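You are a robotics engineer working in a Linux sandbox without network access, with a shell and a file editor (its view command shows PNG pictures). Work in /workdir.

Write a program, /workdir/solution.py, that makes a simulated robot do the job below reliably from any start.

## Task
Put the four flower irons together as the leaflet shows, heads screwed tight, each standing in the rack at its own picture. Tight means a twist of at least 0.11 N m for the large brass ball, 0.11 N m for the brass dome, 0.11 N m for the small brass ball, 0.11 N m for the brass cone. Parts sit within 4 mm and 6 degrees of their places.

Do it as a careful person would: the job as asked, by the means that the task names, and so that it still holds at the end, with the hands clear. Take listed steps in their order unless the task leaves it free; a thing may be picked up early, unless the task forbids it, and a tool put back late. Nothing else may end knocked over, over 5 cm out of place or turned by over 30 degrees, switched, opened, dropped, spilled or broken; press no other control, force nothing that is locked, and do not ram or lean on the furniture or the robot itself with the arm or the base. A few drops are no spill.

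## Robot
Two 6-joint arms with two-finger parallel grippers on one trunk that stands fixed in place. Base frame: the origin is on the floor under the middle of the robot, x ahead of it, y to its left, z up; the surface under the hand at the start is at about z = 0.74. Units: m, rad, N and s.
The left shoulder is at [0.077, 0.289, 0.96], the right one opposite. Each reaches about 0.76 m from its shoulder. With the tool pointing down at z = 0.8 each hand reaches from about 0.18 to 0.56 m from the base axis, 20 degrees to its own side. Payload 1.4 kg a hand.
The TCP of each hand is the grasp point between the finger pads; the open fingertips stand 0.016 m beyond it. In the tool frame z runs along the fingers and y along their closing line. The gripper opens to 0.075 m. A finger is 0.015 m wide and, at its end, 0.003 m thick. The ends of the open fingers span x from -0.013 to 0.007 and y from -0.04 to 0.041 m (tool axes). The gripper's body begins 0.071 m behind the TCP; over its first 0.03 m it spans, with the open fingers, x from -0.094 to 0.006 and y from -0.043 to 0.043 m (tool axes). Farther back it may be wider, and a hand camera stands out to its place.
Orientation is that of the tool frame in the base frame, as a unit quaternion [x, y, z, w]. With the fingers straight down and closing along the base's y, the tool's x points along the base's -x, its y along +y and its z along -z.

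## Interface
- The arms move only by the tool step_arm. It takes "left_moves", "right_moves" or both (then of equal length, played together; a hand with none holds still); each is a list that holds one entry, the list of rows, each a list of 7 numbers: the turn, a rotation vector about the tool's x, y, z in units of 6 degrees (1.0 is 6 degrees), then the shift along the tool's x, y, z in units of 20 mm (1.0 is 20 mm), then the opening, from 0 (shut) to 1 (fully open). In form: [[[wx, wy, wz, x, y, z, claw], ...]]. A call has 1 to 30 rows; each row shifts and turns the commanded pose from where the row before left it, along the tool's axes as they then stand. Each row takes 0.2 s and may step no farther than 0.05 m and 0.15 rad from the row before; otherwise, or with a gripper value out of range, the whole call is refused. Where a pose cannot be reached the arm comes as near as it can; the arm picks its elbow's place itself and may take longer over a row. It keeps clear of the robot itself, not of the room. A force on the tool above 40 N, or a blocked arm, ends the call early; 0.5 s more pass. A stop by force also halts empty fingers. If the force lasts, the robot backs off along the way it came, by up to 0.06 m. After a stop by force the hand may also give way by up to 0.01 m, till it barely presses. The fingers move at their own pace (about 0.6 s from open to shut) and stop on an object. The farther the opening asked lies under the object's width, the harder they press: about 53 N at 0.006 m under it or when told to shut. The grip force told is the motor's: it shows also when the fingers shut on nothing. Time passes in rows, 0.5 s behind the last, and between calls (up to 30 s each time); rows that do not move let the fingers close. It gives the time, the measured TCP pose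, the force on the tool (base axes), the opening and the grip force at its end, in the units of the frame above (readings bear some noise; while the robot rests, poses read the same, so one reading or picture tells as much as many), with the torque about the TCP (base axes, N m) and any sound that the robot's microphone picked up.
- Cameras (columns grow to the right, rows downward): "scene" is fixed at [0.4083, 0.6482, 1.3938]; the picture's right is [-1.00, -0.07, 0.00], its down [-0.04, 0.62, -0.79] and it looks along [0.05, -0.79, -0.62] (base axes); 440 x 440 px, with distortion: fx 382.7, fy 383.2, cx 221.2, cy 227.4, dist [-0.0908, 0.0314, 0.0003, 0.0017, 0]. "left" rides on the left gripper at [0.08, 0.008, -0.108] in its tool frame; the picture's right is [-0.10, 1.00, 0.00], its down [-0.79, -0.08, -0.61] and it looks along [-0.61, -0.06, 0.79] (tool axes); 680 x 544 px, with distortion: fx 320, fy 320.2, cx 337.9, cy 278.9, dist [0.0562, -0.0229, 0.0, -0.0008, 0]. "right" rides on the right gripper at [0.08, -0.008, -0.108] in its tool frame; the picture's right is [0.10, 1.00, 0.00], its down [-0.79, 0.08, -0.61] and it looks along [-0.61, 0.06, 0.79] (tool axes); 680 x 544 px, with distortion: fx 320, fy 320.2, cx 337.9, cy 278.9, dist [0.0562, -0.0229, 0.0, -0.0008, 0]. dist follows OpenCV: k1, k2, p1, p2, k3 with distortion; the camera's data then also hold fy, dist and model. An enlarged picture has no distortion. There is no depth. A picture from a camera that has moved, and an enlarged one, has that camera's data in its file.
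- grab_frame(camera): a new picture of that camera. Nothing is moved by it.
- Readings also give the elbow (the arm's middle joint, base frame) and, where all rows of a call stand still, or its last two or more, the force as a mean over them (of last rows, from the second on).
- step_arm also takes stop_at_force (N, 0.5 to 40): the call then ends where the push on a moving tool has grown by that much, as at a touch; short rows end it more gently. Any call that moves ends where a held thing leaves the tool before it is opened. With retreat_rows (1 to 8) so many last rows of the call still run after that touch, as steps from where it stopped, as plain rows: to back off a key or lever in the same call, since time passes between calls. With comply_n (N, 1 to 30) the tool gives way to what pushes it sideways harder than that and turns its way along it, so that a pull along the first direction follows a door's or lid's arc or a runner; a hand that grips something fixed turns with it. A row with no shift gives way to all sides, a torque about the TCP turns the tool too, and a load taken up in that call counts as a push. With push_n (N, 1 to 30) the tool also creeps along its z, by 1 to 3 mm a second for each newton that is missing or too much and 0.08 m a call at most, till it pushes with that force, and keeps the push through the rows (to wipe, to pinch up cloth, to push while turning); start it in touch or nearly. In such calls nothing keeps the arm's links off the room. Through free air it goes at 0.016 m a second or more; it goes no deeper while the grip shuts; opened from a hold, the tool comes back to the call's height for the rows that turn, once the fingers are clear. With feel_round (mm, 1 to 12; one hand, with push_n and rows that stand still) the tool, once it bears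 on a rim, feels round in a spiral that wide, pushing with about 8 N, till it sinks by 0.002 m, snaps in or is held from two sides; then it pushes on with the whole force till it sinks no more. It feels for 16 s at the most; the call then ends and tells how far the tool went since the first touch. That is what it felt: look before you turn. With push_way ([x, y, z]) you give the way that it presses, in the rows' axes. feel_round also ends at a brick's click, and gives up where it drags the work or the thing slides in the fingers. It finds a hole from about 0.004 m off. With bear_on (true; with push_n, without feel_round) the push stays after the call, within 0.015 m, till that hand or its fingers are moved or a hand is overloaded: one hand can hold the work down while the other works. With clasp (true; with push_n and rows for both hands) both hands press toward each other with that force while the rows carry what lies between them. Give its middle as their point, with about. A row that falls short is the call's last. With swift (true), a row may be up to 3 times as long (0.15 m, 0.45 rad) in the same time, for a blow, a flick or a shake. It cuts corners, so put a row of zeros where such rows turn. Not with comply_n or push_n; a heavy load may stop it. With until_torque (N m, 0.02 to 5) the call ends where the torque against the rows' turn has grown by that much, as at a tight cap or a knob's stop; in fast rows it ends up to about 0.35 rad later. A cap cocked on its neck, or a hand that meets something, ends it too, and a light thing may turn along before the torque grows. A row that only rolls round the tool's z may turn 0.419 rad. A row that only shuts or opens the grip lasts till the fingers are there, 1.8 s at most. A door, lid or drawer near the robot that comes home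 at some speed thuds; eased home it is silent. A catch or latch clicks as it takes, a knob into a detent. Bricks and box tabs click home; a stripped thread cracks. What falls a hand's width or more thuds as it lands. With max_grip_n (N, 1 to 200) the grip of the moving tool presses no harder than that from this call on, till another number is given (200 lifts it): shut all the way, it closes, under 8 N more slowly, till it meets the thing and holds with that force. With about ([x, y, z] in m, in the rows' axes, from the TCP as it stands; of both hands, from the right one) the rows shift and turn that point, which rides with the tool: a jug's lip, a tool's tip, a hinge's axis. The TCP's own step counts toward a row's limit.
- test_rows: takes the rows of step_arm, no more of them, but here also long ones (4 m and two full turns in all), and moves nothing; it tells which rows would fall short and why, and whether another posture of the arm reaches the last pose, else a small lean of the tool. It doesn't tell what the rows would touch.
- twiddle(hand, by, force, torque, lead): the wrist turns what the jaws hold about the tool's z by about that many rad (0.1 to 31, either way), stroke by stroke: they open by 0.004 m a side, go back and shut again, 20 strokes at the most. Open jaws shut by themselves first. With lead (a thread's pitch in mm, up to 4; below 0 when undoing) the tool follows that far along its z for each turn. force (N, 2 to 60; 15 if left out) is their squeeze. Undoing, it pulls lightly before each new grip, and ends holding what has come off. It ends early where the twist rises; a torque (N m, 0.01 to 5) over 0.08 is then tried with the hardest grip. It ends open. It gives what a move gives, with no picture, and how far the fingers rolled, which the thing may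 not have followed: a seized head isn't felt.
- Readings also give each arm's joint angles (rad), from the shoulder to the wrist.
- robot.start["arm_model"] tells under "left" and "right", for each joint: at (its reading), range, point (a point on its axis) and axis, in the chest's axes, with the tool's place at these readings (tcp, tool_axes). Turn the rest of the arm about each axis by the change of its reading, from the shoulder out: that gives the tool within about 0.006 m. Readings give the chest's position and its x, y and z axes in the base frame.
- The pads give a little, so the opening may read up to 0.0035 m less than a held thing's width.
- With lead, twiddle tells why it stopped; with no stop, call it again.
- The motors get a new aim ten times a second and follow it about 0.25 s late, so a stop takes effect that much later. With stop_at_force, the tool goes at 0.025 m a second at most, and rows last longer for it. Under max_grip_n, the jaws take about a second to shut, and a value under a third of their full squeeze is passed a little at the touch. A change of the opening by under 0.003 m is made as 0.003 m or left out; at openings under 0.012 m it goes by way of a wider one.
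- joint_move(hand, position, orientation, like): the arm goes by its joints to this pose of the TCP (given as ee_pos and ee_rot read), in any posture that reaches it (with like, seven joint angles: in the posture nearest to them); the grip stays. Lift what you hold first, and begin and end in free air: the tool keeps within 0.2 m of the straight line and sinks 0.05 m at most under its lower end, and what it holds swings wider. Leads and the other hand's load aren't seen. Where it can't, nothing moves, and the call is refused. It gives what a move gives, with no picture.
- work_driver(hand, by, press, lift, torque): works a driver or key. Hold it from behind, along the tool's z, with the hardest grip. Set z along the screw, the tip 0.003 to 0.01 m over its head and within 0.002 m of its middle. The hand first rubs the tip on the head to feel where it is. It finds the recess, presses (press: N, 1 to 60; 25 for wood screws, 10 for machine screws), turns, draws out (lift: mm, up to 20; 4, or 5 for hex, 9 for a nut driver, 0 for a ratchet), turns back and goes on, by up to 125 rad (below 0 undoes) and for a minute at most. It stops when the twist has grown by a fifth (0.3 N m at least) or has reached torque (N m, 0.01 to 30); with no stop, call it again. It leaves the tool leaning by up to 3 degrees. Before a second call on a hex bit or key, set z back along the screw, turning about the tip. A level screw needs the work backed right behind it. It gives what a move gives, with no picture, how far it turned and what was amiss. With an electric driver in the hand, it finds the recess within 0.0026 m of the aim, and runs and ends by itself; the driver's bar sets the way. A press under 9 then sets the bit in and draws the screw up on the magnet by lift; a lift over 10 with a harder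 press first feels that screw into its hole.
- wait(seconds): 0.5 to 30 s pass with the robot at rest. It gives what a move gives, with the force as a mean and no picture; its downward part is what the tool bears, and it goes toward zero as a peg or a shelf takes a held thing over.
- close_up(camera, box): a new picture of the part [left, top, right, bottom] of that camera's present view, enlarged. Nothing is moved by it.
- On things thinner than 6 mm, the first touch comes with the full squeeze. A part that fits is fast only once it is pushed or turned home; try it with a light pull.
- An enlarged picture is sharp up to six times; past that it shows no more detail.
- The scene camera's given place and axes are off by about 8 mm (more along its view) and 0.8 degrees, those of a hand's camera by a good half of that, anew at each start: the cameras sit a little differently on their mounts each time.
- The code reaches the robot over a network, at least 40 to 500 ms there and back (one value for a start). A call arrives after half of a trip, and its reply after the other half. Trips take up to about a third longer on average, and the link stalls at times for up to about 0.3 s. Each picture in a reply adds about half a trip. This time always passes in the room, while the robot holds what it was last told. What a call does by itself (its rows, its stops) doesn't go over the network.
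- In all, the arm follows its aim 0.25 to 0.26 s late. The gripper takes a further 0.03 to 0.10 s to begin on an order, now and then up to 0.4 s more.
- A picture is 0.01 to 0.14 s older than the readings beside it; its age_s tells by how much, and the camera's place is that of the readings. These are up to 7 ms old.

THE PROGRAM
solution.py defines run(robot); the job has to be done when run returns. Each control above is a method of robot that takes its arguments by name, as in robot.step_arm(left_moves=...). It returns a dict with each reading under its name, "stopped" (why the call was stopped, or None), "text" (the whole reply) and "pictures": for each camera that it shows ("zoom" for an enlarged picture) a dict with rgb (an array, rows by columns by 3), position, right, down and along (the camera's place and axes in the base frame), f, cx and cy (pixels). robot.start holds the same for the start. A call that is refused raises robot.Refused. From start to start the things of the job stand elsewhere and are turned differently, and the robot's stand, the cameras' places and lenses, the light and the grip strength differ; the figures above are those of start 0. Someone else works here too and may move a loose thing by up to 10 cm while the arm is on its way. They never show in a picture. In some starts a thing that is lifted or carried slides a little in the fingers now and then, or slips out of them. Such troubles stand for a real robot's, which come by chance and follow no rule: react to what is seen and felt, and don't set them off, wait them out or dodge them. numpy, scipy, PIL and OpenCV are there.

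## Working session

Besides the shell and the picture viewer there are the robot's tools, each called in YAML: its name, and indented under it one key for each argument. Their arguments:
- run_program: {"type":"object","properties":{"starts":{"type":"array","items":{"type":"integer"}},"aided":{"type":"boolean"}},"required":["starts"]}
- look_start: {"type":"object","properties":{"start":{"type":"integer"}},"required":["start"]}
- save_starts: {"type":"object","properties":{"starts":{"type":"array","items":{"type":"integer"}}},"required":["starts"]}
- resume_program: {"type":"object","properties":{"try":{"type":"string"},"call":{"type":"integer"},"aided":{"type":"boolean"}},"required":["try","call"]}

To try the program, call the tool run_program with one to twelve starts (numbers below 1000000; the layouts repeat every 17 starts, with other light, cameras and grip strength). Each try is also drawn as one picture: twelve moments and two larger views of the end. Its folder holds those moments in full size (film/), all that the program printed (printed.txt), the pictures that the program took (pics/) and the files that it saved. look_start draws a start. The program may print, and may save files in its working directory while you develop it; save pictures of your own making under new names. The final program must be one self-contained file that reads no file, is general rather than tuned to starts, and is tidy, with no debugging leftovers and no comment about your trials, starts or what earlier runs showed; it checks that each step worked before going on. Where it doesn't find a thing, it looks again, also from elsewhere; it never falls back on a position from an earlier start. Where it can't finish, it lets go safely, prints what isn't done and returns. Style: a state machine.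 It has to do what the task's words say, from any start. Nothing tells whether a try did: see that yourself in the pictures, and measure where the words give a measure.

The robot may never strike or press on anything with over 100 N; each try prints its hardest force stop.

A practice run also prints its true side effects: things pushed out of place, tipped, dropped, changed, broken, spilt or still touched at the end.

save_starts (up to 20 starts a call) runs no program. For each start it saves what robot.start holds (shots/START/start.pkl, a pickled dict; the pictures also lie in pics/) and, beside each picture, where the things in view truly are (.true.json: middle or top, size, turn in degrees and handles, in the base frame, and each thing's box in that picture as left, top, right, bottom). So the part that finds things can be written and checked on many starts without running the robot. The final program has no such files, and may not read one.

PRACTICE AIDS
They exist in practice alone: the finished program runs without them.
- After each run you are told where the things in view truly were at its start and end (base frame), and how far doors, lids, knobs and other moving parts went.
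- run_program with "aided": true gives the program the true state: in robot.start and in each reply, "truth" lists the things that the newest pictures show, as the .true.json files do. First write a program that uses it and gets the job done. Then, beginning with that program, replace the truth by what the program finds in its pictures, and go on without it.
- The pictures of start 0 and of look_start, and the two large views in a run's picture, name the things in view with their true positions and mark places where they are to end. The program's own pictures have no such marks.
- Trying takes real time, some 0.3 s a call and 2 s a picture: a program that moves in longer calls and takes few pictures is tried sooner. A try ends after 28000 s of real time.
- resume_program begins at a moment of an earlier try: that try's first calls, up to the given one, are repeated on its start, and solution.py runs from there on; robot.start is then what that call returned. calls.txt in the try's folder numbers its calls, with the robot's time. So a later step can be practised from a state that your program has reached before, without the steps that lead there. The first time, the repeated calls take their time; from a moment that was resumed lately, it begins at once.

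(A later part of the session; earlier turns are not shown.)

```bash
cd /workdir; ls; ls runs; cat runs/010_start5/log.txt | cut -c1-260; cat solution.py
```

```text
dev
m1.png
m2.png
pics
runs
shots
show_truth.py
solution.py
src
start0
002_start10
003_start14
004_start0
005_start0
006_start0
006_start5
007_start0
007_start5
008_start2
008_start5
009_start2
009_start5
010_start5
  fit 1 lying sup 0.89 seen 0.96 [-0.3  0.2  1.2 -0.   0.   0.1] sd [0.2 0.  0.5 0.3 0.3 0.1]
at grasp [-1.5  0.6  0.9  0.3 -0.  -0.1]
settled 0.7
width 0.0216 37.9
  fit 2 held sup 0.89 seen 0.80 [-2.8  0.6  0.4  0.5  1.  -0. ] sd [0.6 0.3 0.2 0.5 0.9 1.5]
held [78.1  0.3 48.9] [-0.8909 -0.0002 -0.4541]
  fit 3 held sup 0.92 seen 0.83 [-0.5  0.8 -1.   0.2  0.4  0. ] sd [0.3 0.2 0.2 0.2 0.4 0.5]
  fit 4 rack sup 1.00 seen 0.49 [-0.4  2.7 -3.   0.2  0.2  0.3] sd [0.4 0.3 0.2 0.1 0.2 0.1]
miss [ 3.  -0.7  0.4 -0.7 -1.1  0. ]
  fit 5 held sup 0.90 seen 0.80 [ 0.2 -0.1  0.6  0.  -0.1  0. ] sd [0.3 0.2 0.2 0.2 0.4 0.5]
  fit 6 rack sup 1.00 seen 0.48 [-0.3  1.8 -1.9  0.2  0.1  0.3] sd [0.4 0.3 0.2 0.1 0.1 0.2]
miss [0.8 1.3 0.  0.1 0.2 0. ]
  fit 7 held sup 0.93 seen 0.80 [-0.3 -0.2  0.2  0.   0.1 -0. ] sd [0.3 0.2 0.2 0.2 0.4 0.5]
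  fit 8 rack sup 0.99 seen 0.48 [-0.7  1.5 -1.9  0.2  0.2  0.2] sd [0.4 0.3 0.2 0.1 0.1 0.2]
miss [0.5 0.5 0.9 0.1 0.1 0. ]
  # 55 step_arm left t 77.6 [0.5354, 0.0545, 0.882] F [0.9, 0.1, 2.0] T [0.03, 0.1, -0.04] w 0.0214 38.3 []
10 None [ -1.2   0.6 -11.4   0.1   0.4   0.1] foot [ -2.7   1.8 -10.4]
  # 56 step_arm left t 78.9 [0.5357, 0.0546, 0.8715] F [-0.3, -1.2, 0.8] T [-0.02, 0.03, -0.01] w 0.0214 37.6 []
20 None [ -0.9   0.6 -21.9   0.1   0.3   0.1] foot [ -2.3   1.9 -20.8]
  # 57 step_arm left t 80.1 [0.5357, 0.0545, 0.8617] F [0.1, 0.3, 1.2] T [0.0, 0.05, 0.0] w 0.0214 38.3 []
30 None [ -0.7   0.9 -31.6   0.1   0.3   0.2] foot [ -2.1   2.2 -30.6]
  # 58 step_arm left t 81.1 [0.5354, 0.0536, 0.8551] F [0.0, 0.0, 2.5] T [0.05, 0.11, 0.01] w 0.0214 38.2 []
38 None [ -0.9   0.3 -38.2   0.1   0.2   0.1] foot [ -2.1   1.5 -37.2]
  # 59 step_arm left t 82.2 [0.5369, 0.0545, 0.8544] F [-1.1, 0.9, 5.6] T [0.18, 0.33, 0.06] w 0.0214 37.8 []
44 None [  0.1   0.  -39.   -0.1  -0.2   0.1] foot [ -0.5   0.9 -37.9]
  # 60 step_arm left t 83.4 [0.5378, 0.053, 0.8539] F [-5.7, 2.2, 5.8] T [0.26, 0.3, 0.08] w 0.0214 37.7 []
50 None [  1.5  -0.7 -39.6  -0.4  -0.8   0.1] foot [  1.9  -0.3 -38.4]
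  # 61 step_arm left t 84.4 [0.5371, 0.0524, 0.8456] F [-3.5, 1.5, 0.2] T [-0.03, -0.07, 0.0] w 0.0444 0.1 []
  # 62 step_arm left t 86.4 [0.5064, 0.0697, 0.8615] F [1.9, -0.8, -1.6] T [0.03, -0.01, 0.04] w 0.0444 0.1 []
    T iron rack [0.546, 0.019, 0.764] -96.0 0 {}
    T iron handle [0.55, 0.053, 0.822] -108.0 0 {}
    T iron handle [0.379, 0.206, 0.757] -90.0 90 {}
    T iron handle [0.379, 0.154, 0.757] -90.0 90 {}
    T iron handle [0.379, 0.099, 0.757] -90.0 90 {}
    T handle rest [0.358, 0.18, 0.745] -90.0 0 {}
saved state.pkl at call 63
  # 64 step_arm left t 88.6 [0.5424, 0.0507, 0.8486] F [-5.3, 2.6, 1.9] T [-0.01, -0.04, 0.02] w 0.0444 0.0 []
  # 65 step_arm left t 89.4 [0.5429, 0.0496, 0.8504] F [-3.6, 1.7, -0.1] T [-0.04, -0.07, -0.03] w 0.0444 0.0 []
  # 66 step_arm left t 91.3 [0.5428, 0.0498, 0.8503] F [-2.1, 1.4, 0.7] T [-0.07, -0.02, 0.0] w 0.0216 27.3 []
    T iron handle [0.55, 0.053, 0.822] -108.0 0 {}
    T iron handle [0.379, 0.206, 0.757] -90.0 90 {}
    T iron handle [0.379, 0.154, 0.757] -90.0 90 {}
    T iron handle [0.379, 0.099, 0.757] -90.0 90 {}
    T handle rest [0.358, 0.18, 0.745] -90.0 0 {}
  # 68 step_arm left t 92.5 [0.5429, 0.0506, 0.8504] F [4.9, -2.3, -0.2] T [0.09, 0.06, -0.01] w 0.0216 27.5 []
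    T iron rack [0.546, 0.019, 0.764] -96.0 0 {}
    T iron handle [0.549, 0.054, 0.822] -100.0 0 {}
    T iron handle [0.379, 0.206, 0.757] -90.0 90 {}
    T iron handle [0.379, 0.154, 0.757] -90.0 90 {}
    T iron handle [0.379, 0.099, 0.757] -90.0 90 {}
    T handle rest [0.358, 0.18, 0.745] -90.0 0 {}
  # 70 step_arm left t 93.7 [0.5421, 0.0482, 0.8502] F [4.2, -1.3, 0.1] T [0.06, 0.06, -0.1] w 0.0216 27.8 []
    T iron rack [0.546, 0.019, 0.764] -96.0 0 {}
    T iron handle [0.549, 0.054, 0.822] -92.0 1 {}
    T iron handle [0.379, 0.206, 0.757] -90.0 90 {}
    T iron handle [0.379, 0.154, 0.757] -90.0 90 {}
    T iron handle [0.379, 0.099, 0.757] -90.0 90 {}
    T handle rest [0.358, 0.18, 0.745] -90.0 0 {}
  # 72 step_arm left t 95.4 [0.5424, 0.0473, 0.8482] F [-7.3, 6.3, 1.1] T [-0.07, -0.05, -0.09] w 0.0216 27.9 []
    T iron rack [0.546, 0.019, 0.764] -96.0 0 {}
    T iron handle [0.549, 0.055, 0.822] -78.0 1 {}
    T iron handle [0.379, 0.206, 0.757] -90.0 90 {}
    T iron handle [0.379, 0.154, 0.757] -90.0 90 {}
    T iron handle [0.379, 0.099, 0.757] -90.0 90 {}
    T handle rest [0.358, 0.18, 0.745] -90.0 0 {}
  # 74 step_arm left t 96.6 [0.5433, 0.0467, 0.8491] F [-2.3, 2.6, 2.0] T [-0.12, -0.01, -0.06] w 0.0446 0.1 []
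import sys; sys.path.insert(0,'/workdir/dev')
from exp import *
def run(robot):
    e=Exp(robot,'/workdir/runs/009_start5/state.pkl'); a=e.arms['left']
    hs=sorted(e.things('iron handle',e.T0),key=lambda t:-t['centre'][1])
    H=put_handle(e,hs[0],1)
    e.H=H; e.save()
    P=along(H-UP*0.04,UP); az=heading(H-a.chain.base)/DEG
    T=grasp(P,0.088,0.004,axes(az,55)); e.link.loud=True
    a.glide(T); a.settle(T); a.grip(0,30); a.look(); e.show('handle')
    T=a.pose
    for d in (8,16,30):
        a.glide(T.turned(spin(2,d*DEG),H)); a.look(); e.show('handle','rack')
    a.grip(0.045)
```

```bash
cd /workdir; wc -l src/*.py dev/*.py; cat src/a_geometry.py src/c_parts.py src/e_arm.py
```

```text
  196 src/a_geometry.py
  432 src/b_vision.py
   25 src/c_parts.py
  116 src/d_calibration.py
  154 src/e_arm.py
   21 dev/colours.py
   44 dev/errfit.py
   35 dev/errfit2.py
   40 dev/errfit3.py
  104 dev/exp.py
   31 dev/kin.py
   72 dev/lib.py
   13 dev/mont.py
   17 dev/ortho.py
   16 dev/plot.py
   20 dev/pnp0.py
   18 dev/reach.py
   44 dev/refine.py
   70 dev/sfm.py
   19 dev/src.py
   20 dev/t_cal.py
   29 dev/t_fing.py
   17 dev/t_fric.py
   16 dev/t_fric2.py
   17 dev/t_hand.py
   42 dev/t_prof.py
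   14 dev/t_rack.py
   18 dev/t_rack2.py
 1660 total
import cv2
import numpy as np
from scipy.spatial.transform import Rotation

MM = 0.001
DEG = np.pi / 180
EX, EY, UP = np.eye(3)
TABLE_Z = 0.74
HANDS = ("left", "right")


# ---------------------------------------------------------------- geometry

def unit(v):
    v = np.asarray(v, float)
    return v / np.maximum(np.linalg.norm(v, axis=-1, keepdims=True), 1e-12)


def norm(v):
    return float(np.linalg.norm(v))


def flat(v):
    return np.array([v[0], v[1], 0.0])


def heading(v):
    return float(np.arctan2(v[1], v[0]))


def wrap(angle):
    return (angle + np.pi) % (2 * np.pi) - np.pi


def angle_between(a, b):
    return float(np.arccos(np.clip(unit(a) @ unit(b), -1, 1)))


def rot(vector):
    return cv2.Rodrigues(np.asarray(vector, float))[0]


def rotvec(matrix):
    return Rotation.from_matrix(matrix).as_rotvec()


def turning(a, b):
    """The smallest rotation that takes direction a to direction b."""
    axis = np.cross(unit(a), unit(b))
    if norm(axis) < 1e-9:
        axis = np.cross(a, EX if abs(a[0]) < 0.9 else EY)
    return rot(unit(axis) * angle_between(a, b))


class Pose:
    """A rigid placement, or an array of them: axes R (as columns) and origin p."""

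    def __init__(self, R=None, p=(0, 0, 0)):
        self.R = np.eye(3) if R is None else np.asarray(R, float)
        self.p = np.asarray(p, float)

    def __matmul__(self, other):
        return Pose(self.R @ other.R, (self.R @ other.p[..., None])[..., 0] + self.p)

    def __getitem__(self, pick):
        return Pose(self.R[pick], self.p[pick])

    @property
    def axis(self):
        return self.R[..., 2]

    def inv(self):
        back = np.swapaxes(self.R, -1, -2)
        return Pose(back, -(back @ self.p[..., None])[..., 0])

    def at(self, points):
        return np.asarray(points, float) @ self.R.T + self.p

    def local(self, points):
        return (np.asarray(points, float) - self.p) @ self.R

    def shifted(self, shift):
        return Pose(self.R, self.p + shift)

    def turned(self, R, about):
        return Pose(R, about - R @ about) @ self

    def nudged(self, twist):
        """Moved by a twist: a shift, then a rotation vector about the origin."""
        return Pose(rot(twist[3:]) @ self.R, self.p + twist[:3])

    def minus(self, other):
        return np.r_[self.p - other.p, rotvec(self.R @ other.R.T)]

    def towards(self, other, share):
        return self.nudged(other.minus(self) * share)


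def stack(poses):
    return Pose([pose.R for pose in poses], [pose.p for pose in poses])


def spin(axis, angle):
    """Rotations about the x, y or z axis (0, 1, 2) by an array of angles."""
    i, j = (axis + 1) % 3, (axis + 2) % 3
    R = np.zeros(np.shape(angle) + (3, 3))
    R[..., axis, axis] = 1
    R[..., i, i] = R[..., j, j] = np.cos(angle)
    R[..., j, i], R[..., i, j] = np.sin(angle), -np.sin(angle)
    return R


def along(point, axis):
    """The pose of a round part with its foot at point and its z along axis."""
    return Pose(turning(UP, axis), point)


def hand_axes(azimuth, pitch, roll=0.0):
    """Tool axes: pointing down, pitched outward, turned to azimuth, rolled."""
    return spin(2, azimuth) @ spin(1, np.pi - pitch) @ spin(2, roll)


# ---------------------------------------------------------------- kinematics

class Chain:
    """One arm's kinematics in closed form, with both arms' joint angles in the same sense."""

    def __init__(self, model, chest):
        point = np.array(model["point"]) + chest
        self.sign = np.array([model["axis"][0][2], 1, 1, 1, model["axis"][0][2], model["axis"][0][2]])
        self.zero = np.array([0, 0, 0, 0, np.pi / 2, 0])
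        self.low, self.high = np.sort([self.angles(ends) for ends in np.array(model["range"]).T], axis=0)
        self.base = np.r_[point[0, :2], point[1, 2]]
        self.lead = norm(point[1] - self.base)
        self.upper, self.fore = norm(point[3] - point[1]), norm(point[4] - point[3])
        q = self.angles(model["at"])
        self.bend = np.arccos((point[4, 2] - point[3, 2]) / self.fore) - q[1] - q[2]
        hand = spin(2, q[0]) @ spin(1, q[1] + q[2] + q[3]) @ UP
        self.neck = (point[5] - point[4]) @ hand
        self.tip = np.array(model["tool_axes"]) @ (model["tcp"] + chest - point[4] - self.neck * hand)

    def angles(self, reading):
        return self.sign * (np.asarray(reading, float)[[0, 1, 3, 4, 5, 6]] - self.zero)

    def frames(self, q):
        """The tool's pose, and a point on each joint's axis and that axis."""
        q = np.moveaxis(np.asarray(q, float), -1, 0)
        plane = spin(2, q[0])
        out, side, up = plane[..., 0], plane[..., 1], plane[..., 2]

        def link(length, angle):
            return length * (out * np.sin(angle)[..., None] + up * np.cos(angle)[..., None])

        shoulder = self.base + self.lead * out
        elbow = shoulder + link(self.upper, q[1])
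        wrist = elbow + link(self.fore, q[1] + q[2] + self.bend)
        centre = wrist + link(self.neck, q[1] + q[2] + q[3])
        pitched = plane @ spin(1, q[1] + q[2] + q[3])
        R = pitched @ spin(0, q[4]) @ spin(2, q[5])
        points = np.stack([self.base + 0 * out, shoulder, elbow, wrist, centre, centre], -2)
        axes = np.stack([up, side, side, side, pitched[..., 0], R[..., 2]], -2)
        return Pose(R, centre + R @ self.tip), points, axes

    def pose(self, q):
        return self.frames(q)[0]

    def solve(self, pose):
        """Joint angles for tool poses, and the room left to the nearest limit (rad; under 0: none)."""
        centre = pose.p - pose.R @ self.tip - self.base
        azimuth = np.arctan2(centre[..., 1], centre[..., 0])
        R = spin(2, -azimuth) @ pose.R
        pitch = np.arctan2(R[..., 0, 2], R[..., 2, 2]) % (2 * np.pi)
        yaw = -np.arcsin(np.clip(R[..., 1, 2], -1, 1))
        roll = np.arctan2(R[..., 1, 0], R[..., 1, 1])
        out = np.hypot(centre[..., 0], centre[..., 1]) - self.lead - self.neck * np.sin(pitch)
        up = centre[..., 2] - self.neck * np.cos(pitch)
        reach = np.hypot(out, up)
        cosine = (reach ** 2 - self.upper ** 2 - self.fore ** 2) / (2 * self.upper * self.fore)
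        knee = np.arccos(np.clip(cosine, -1, 1))
        lift = np.arctan2(out, up) - np.arctan2(self.fore * np.sin(knee), self.upper + self.fore * np.cos(knee))
        q = np.stack([azimuth, lift, knee - self.bend, wrap(pitch - lift - knee + self.bend), yaw, roll], -1)
        room = np.minimum(q - self.low, self.high - q).min(-1)
        return q, np.minimum(room, 12 * (self.upper + self.fore - 0.004 - reach))

    def twists(self, q, about):
        """How a point that rides on the tool shifts and turns with each joint."""
        _, points, axes = self.frames(q)
        return np.r_[np.cross(axes, about - points).T, axes.T]

    def loads(self, q):
        """Rough moments of the arm's own weight about its joints (N m)."""
        tool, points, axes = self.frames(q)
        middles = (points[..., 1:3, :] + points[..., 2:4, :]) / 2
        lumps = np.concatenate([middles, points[..., 4:, :], (tool @ Pose(p=[-0.035, 0, -0.09])).p[..., None, :]], -2)
        borne = np.triu(np.ones((6, 5)), -1) * [11.8, 8.8, 3.9, 3.4, 5.9]
        return (np.cross(UP, borne @ lumps - borne.sum(1)[:, None] * points) * axes).sum(-1)


# ---------------------------------------------------------------- the parts

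class Handle(Turned):
    """A wooden handle with its steel shaft."""

    SHOULDER = 0.099

    def material_at(self, s):
        return np.where(s < self.SHOULDER + 0.1 * MM, "wood", "grey")


def brass_head(top, rims=()):
    return Turned([(0, 0), (7.74, 0), (7.74, 11)] + top, [(7.74, 0), (7.74, 11), *rims], "brass", (3.28, 0))


HANDLE = Handle([(0, 0), (8.75, 0), (11.35, 3.1), (11.4, 49.7), (9.8, 66.2), (11.4, 82.6), (11.3, 95), (8, 99),
                 (2.6, 99.01), (2.6, 137.4), (1.3, 139), (0, 139.01)], [(8.75, 0), (8, 99), (1.3, 139)], "wood")
GUARD = Turned([(0, 0), (14.1, 0), (14.1, 1.75), (6.05, 1.76), (6.05, 33.9), (0, 33.91)],
               [(14.1, 0), (14.1, 1.75), (6.05, 33.9)], "grey", (3.56, 33.9))
LARGE_BALL = brass_head(arc(26.57, 15.85, 15.85, 11, 180))
DOME = brass_head([(5, 11.01)] + arc(18.64, 15, 4.94, 20, 86) + arc(18.64, 15, 10.33, 90, 180))
SMALL_BALL = brass_head(arc(19.87, 9.33, 9.33, 18.2, 180))
CONE = brass_head([(3.9, 11.01), (10.4, 15), (10.35, 19.1), (2.5, 40.9), (1.25, 42), (0, 42.4)], [(10.4, 15)])


# ---------------------------------------------------------------- the arms

class Link:
    """The robot's calls, and its newest readings."""

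    def __init__(self, robot):
        self.robot, self.readings = robot, dict(robot.start)

    def call(self, name, **arguments):
        reply = getattr(self.robot, name)(**arguments)
        self.readings.update(reply)
        return reply


class Arm:
    """One arm: moves its tool to true poses, works its fingers and takes its pictures."""

    OPEN = 0.075
    BAND = np.array([2.0, 5.5, 3.0, 3.0, 3.0, 3.5]) * 1e-3

    def __init__(self, link, name):
        self.link, self.name = link, name
        self.chain = Chain(link.readings["arm_model"][name], np.array(link.readings["chest position"]))
        self.errors = Errors(self.chain)
        self.mount, self.tint = Pose(), np.zeros(2)
        self.q, self.swing = self.chain.angles(self.reading("joint angles")), 0.0
        self.aim, self.slack, self.claw = self.q, np.zeros(6), 1.0
        self.update()

    def reading(self, what):
        return self.link.readings[f"{self.name}_{what}"]

    def update(self):
        q = self.chain.angles(self.reading("joint angles"))
        told = self.chain.pose(q).p
        q = q + np.linalg.pinv(self.chain.twists(q, told)[:3]) @ (self.reading("ee_pos") - told)
        self.swing = float(np.clip(self.swing + (q[0] - self.q[0]) / (0.1 * DEG), -1, 1))
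        self.q = q

    @property
    def pose(self):
        return self.errors.pose(self.q, self.swing)

    @property
    def width(self):
        return self.reading("grip_width")

    def play(self, path, **options):
        """Take the command along a path of joint readings; tells why it was stopped, if it was."""
        path = np.r_[[self.aim], path]
        poses = self.chain.pose(path)
        steps = poses[:-1].inv() @ poses[1:]
        rows = np.c_[rotvec(steps.R) / (6 * DEG), steps.p / 0.02, np.full(len(path) - 1, self.claw)]
        for first in range(0, len(rows), 30):
            reply = self.link.call("step_arm", **{f"{self.name}_moves": [rows[first:first + 30].tolist()]}, **options)
            self.update()
            if reply["stopped"]:
                self.aim, self.slack = self.q, np.zeros(6)
                return reply["stopped"]
        for change in np.diff(path, axis=0):
            self.slack = np.clip(self.slack + change, -self.BAND, self.BAND)
        self.aim = path[-1]
        return None

    def paced(self, path, pace, turn):
        """A dense path thinned to rows of at most this shift and turn, eased at both ends."""
        poses = self.chain.pose(path)
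        steps = poses[:-1].inv() @ poses[1:]
        cost = np.maximum(np.linalg.norm(steps.p, axis=1) / pace, np.linalg.norm(rotvec(steps.R), axis=1) / turn)
        run = np.r_[0, np.cumsum(np.maximum(cost, np.abs(np.diff(path, axis=0)).max(1) / 0.2) + 1e-9)]
        count = int(np.ceil(run[-1]))
        lengths = np.r_[0.5, np.ones(count - 1), 0.5] if count > 3 else np.ones(count)
        marks = np.cumsum(lengths) / lengths.sum() * run[-1]
        return np.array([np.interp(marks, run, column) for column in path.T]).T

    def sweep(self, corners, pace=0.04, turn=0.13):
        """Move the joints in straight lines through these readings."""
        corners = np.r_[[self.aim], corners]
        path = np.concatenate([np.linspace(a, b, 40) for a, b in zip(corners, corners[1:])])
        return self.play(self.paced(path, pace, turn))

    def glide(self, goal, pace=0.008, turn=0.08, **options):
        """Move the tool in a straight line to a true pose, allowing for the joints' friction."""
        start, shares = self.pose, np.linspace(0, 1, 12)
        path, _ = self.errors.solve(stack([start.towards(goal, share) for share in shares]))
        lag = self.BAND * np.tanh((path - path[0]) / self.BAND)
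        offset = np.outer(np.maximum(1 - 3 * shares, 0), self.aim - path[0])
        return self.play(self.paced(path + lag + offset, pace, turn), **options)

    def nudge(self, twist, about=None, give=(1, 1, 1, 1, 1, 1), **options):
        """Shift and turn the tool a little from where it has got to, taking up the joints' slack."""
        joints = self.chain.twists(self.q, self.pose.p if about is None else about)
        weighted = joints / np.reshape(give, (6, 1))
        change = np.linalg.solve(weighted.T @ weighted + 1e-6 * np.eye(6), weighted.T @ (twist / np.array(give)))
        urge = np.clip(np.abs(change) / 1.5e-3, 0, 1) ** 2
        goal = self.aim + change + 0.7 * urge * (self.BAND * np.sign(change) - self.slack)
        return self.play(self.paced(np.linspace(self.aim, goal, 4), 0.003, 0.03), **options)

    def settle(self, goal, within=0.8 * MM, tries=6):
        """Correct the tool till it is read at the goal; tells how far off it still is."""
        for _ in range(tries):
            miss = goal.minus(self.pose)
            if norm(miss[:3]) < within and norm(miss[3:]) < 0.8 * DEG:
                break
            self.nudge(miss)
        return norm(goal.p - self.pose.p)

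    def grip(self, width, force=None):
        """Open or shut the fingers to a width, or on a thing with at most this force."""
        self.claw = float(np.clip(width / self.OPEN, 0, 1))
        self.play([self.aim], **({"max_grip_n": force} if force else {}))

    def develop(self, data):
        picture = Picture(data, self.tint)
        picture.hand, picture.joints, picture.swing, picture.tool = self.name, self.q, self.swing, self.pose
        picture.pose = picture.tool @ self.mount @ self.chain.pose(self.q).inv() @ picture.told
        picture.hidden |= Fingers(self.width).shadow(picture, picture.tool)
        return picture

    def look(self):
        data = self.link.call("grab_frame", camera=self.name)["pictures"][self.name]
        self.update()
        return self.develop(data)

    def camera(self, tool):
        return tool @ self.lens

    def zoom(self, points, margin):
        """An enlarged picture that holds these points with a margin (m) round them."""
        local = self.camera(self.pose).local(points)
        uv = local[:, :2] / local[:, 2:] * self.focal + self.centre
        half = np.ptp(uv, axis=0) / 2 + margin * self.focal / local[:, 2].min()
        half = np.clip((half / self.centre).max(), max(1 / 6, 0.2 * MM * self.focal / local[:, 2].min()), 0.95) * self.size / 2
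        middle = np.clip((uv.min(0) + uv.max(0)) / 2, half, self.size - half)
        box = np.rint(np.r_[middle - half, middle + half]).tolist()
        data = self.link.call("close_up", camera=self.name, box=box)["pictures"]["zoom"]
        self.update()
        return self.develop(data)

    def find_fingers(self, data):
        """Learn the picture's tint, and where the camera sits, from the open fingers."""
        colours = log_colours(np.ascontiguousarray(data["rgb"]), 1)
        rows, cols = colours.shape[:2]
        body = colours[int(0.82 * rows):int(0.95 * rows), int(0.3 * cols):int(0.7 * cols), 1:]
        self.tint = np.median(body, (0, 1)) + [0.13, 0.035]
        picture = Picture(data, self.tint)
        picture.pose = self.chain.pose(self.q).inv() @ picture.told
        found = fit(Fingers(self.width), Pose(), spread(4 * MM, 0.4 * DEG), [picture], tries=3000)
        self.mount = found.pose.inv()
        self.lens = self.mount @ picture.pose
        self.focal, self.centre, self.size = picture.f, picture.centre, picture.size
        return found.support
```

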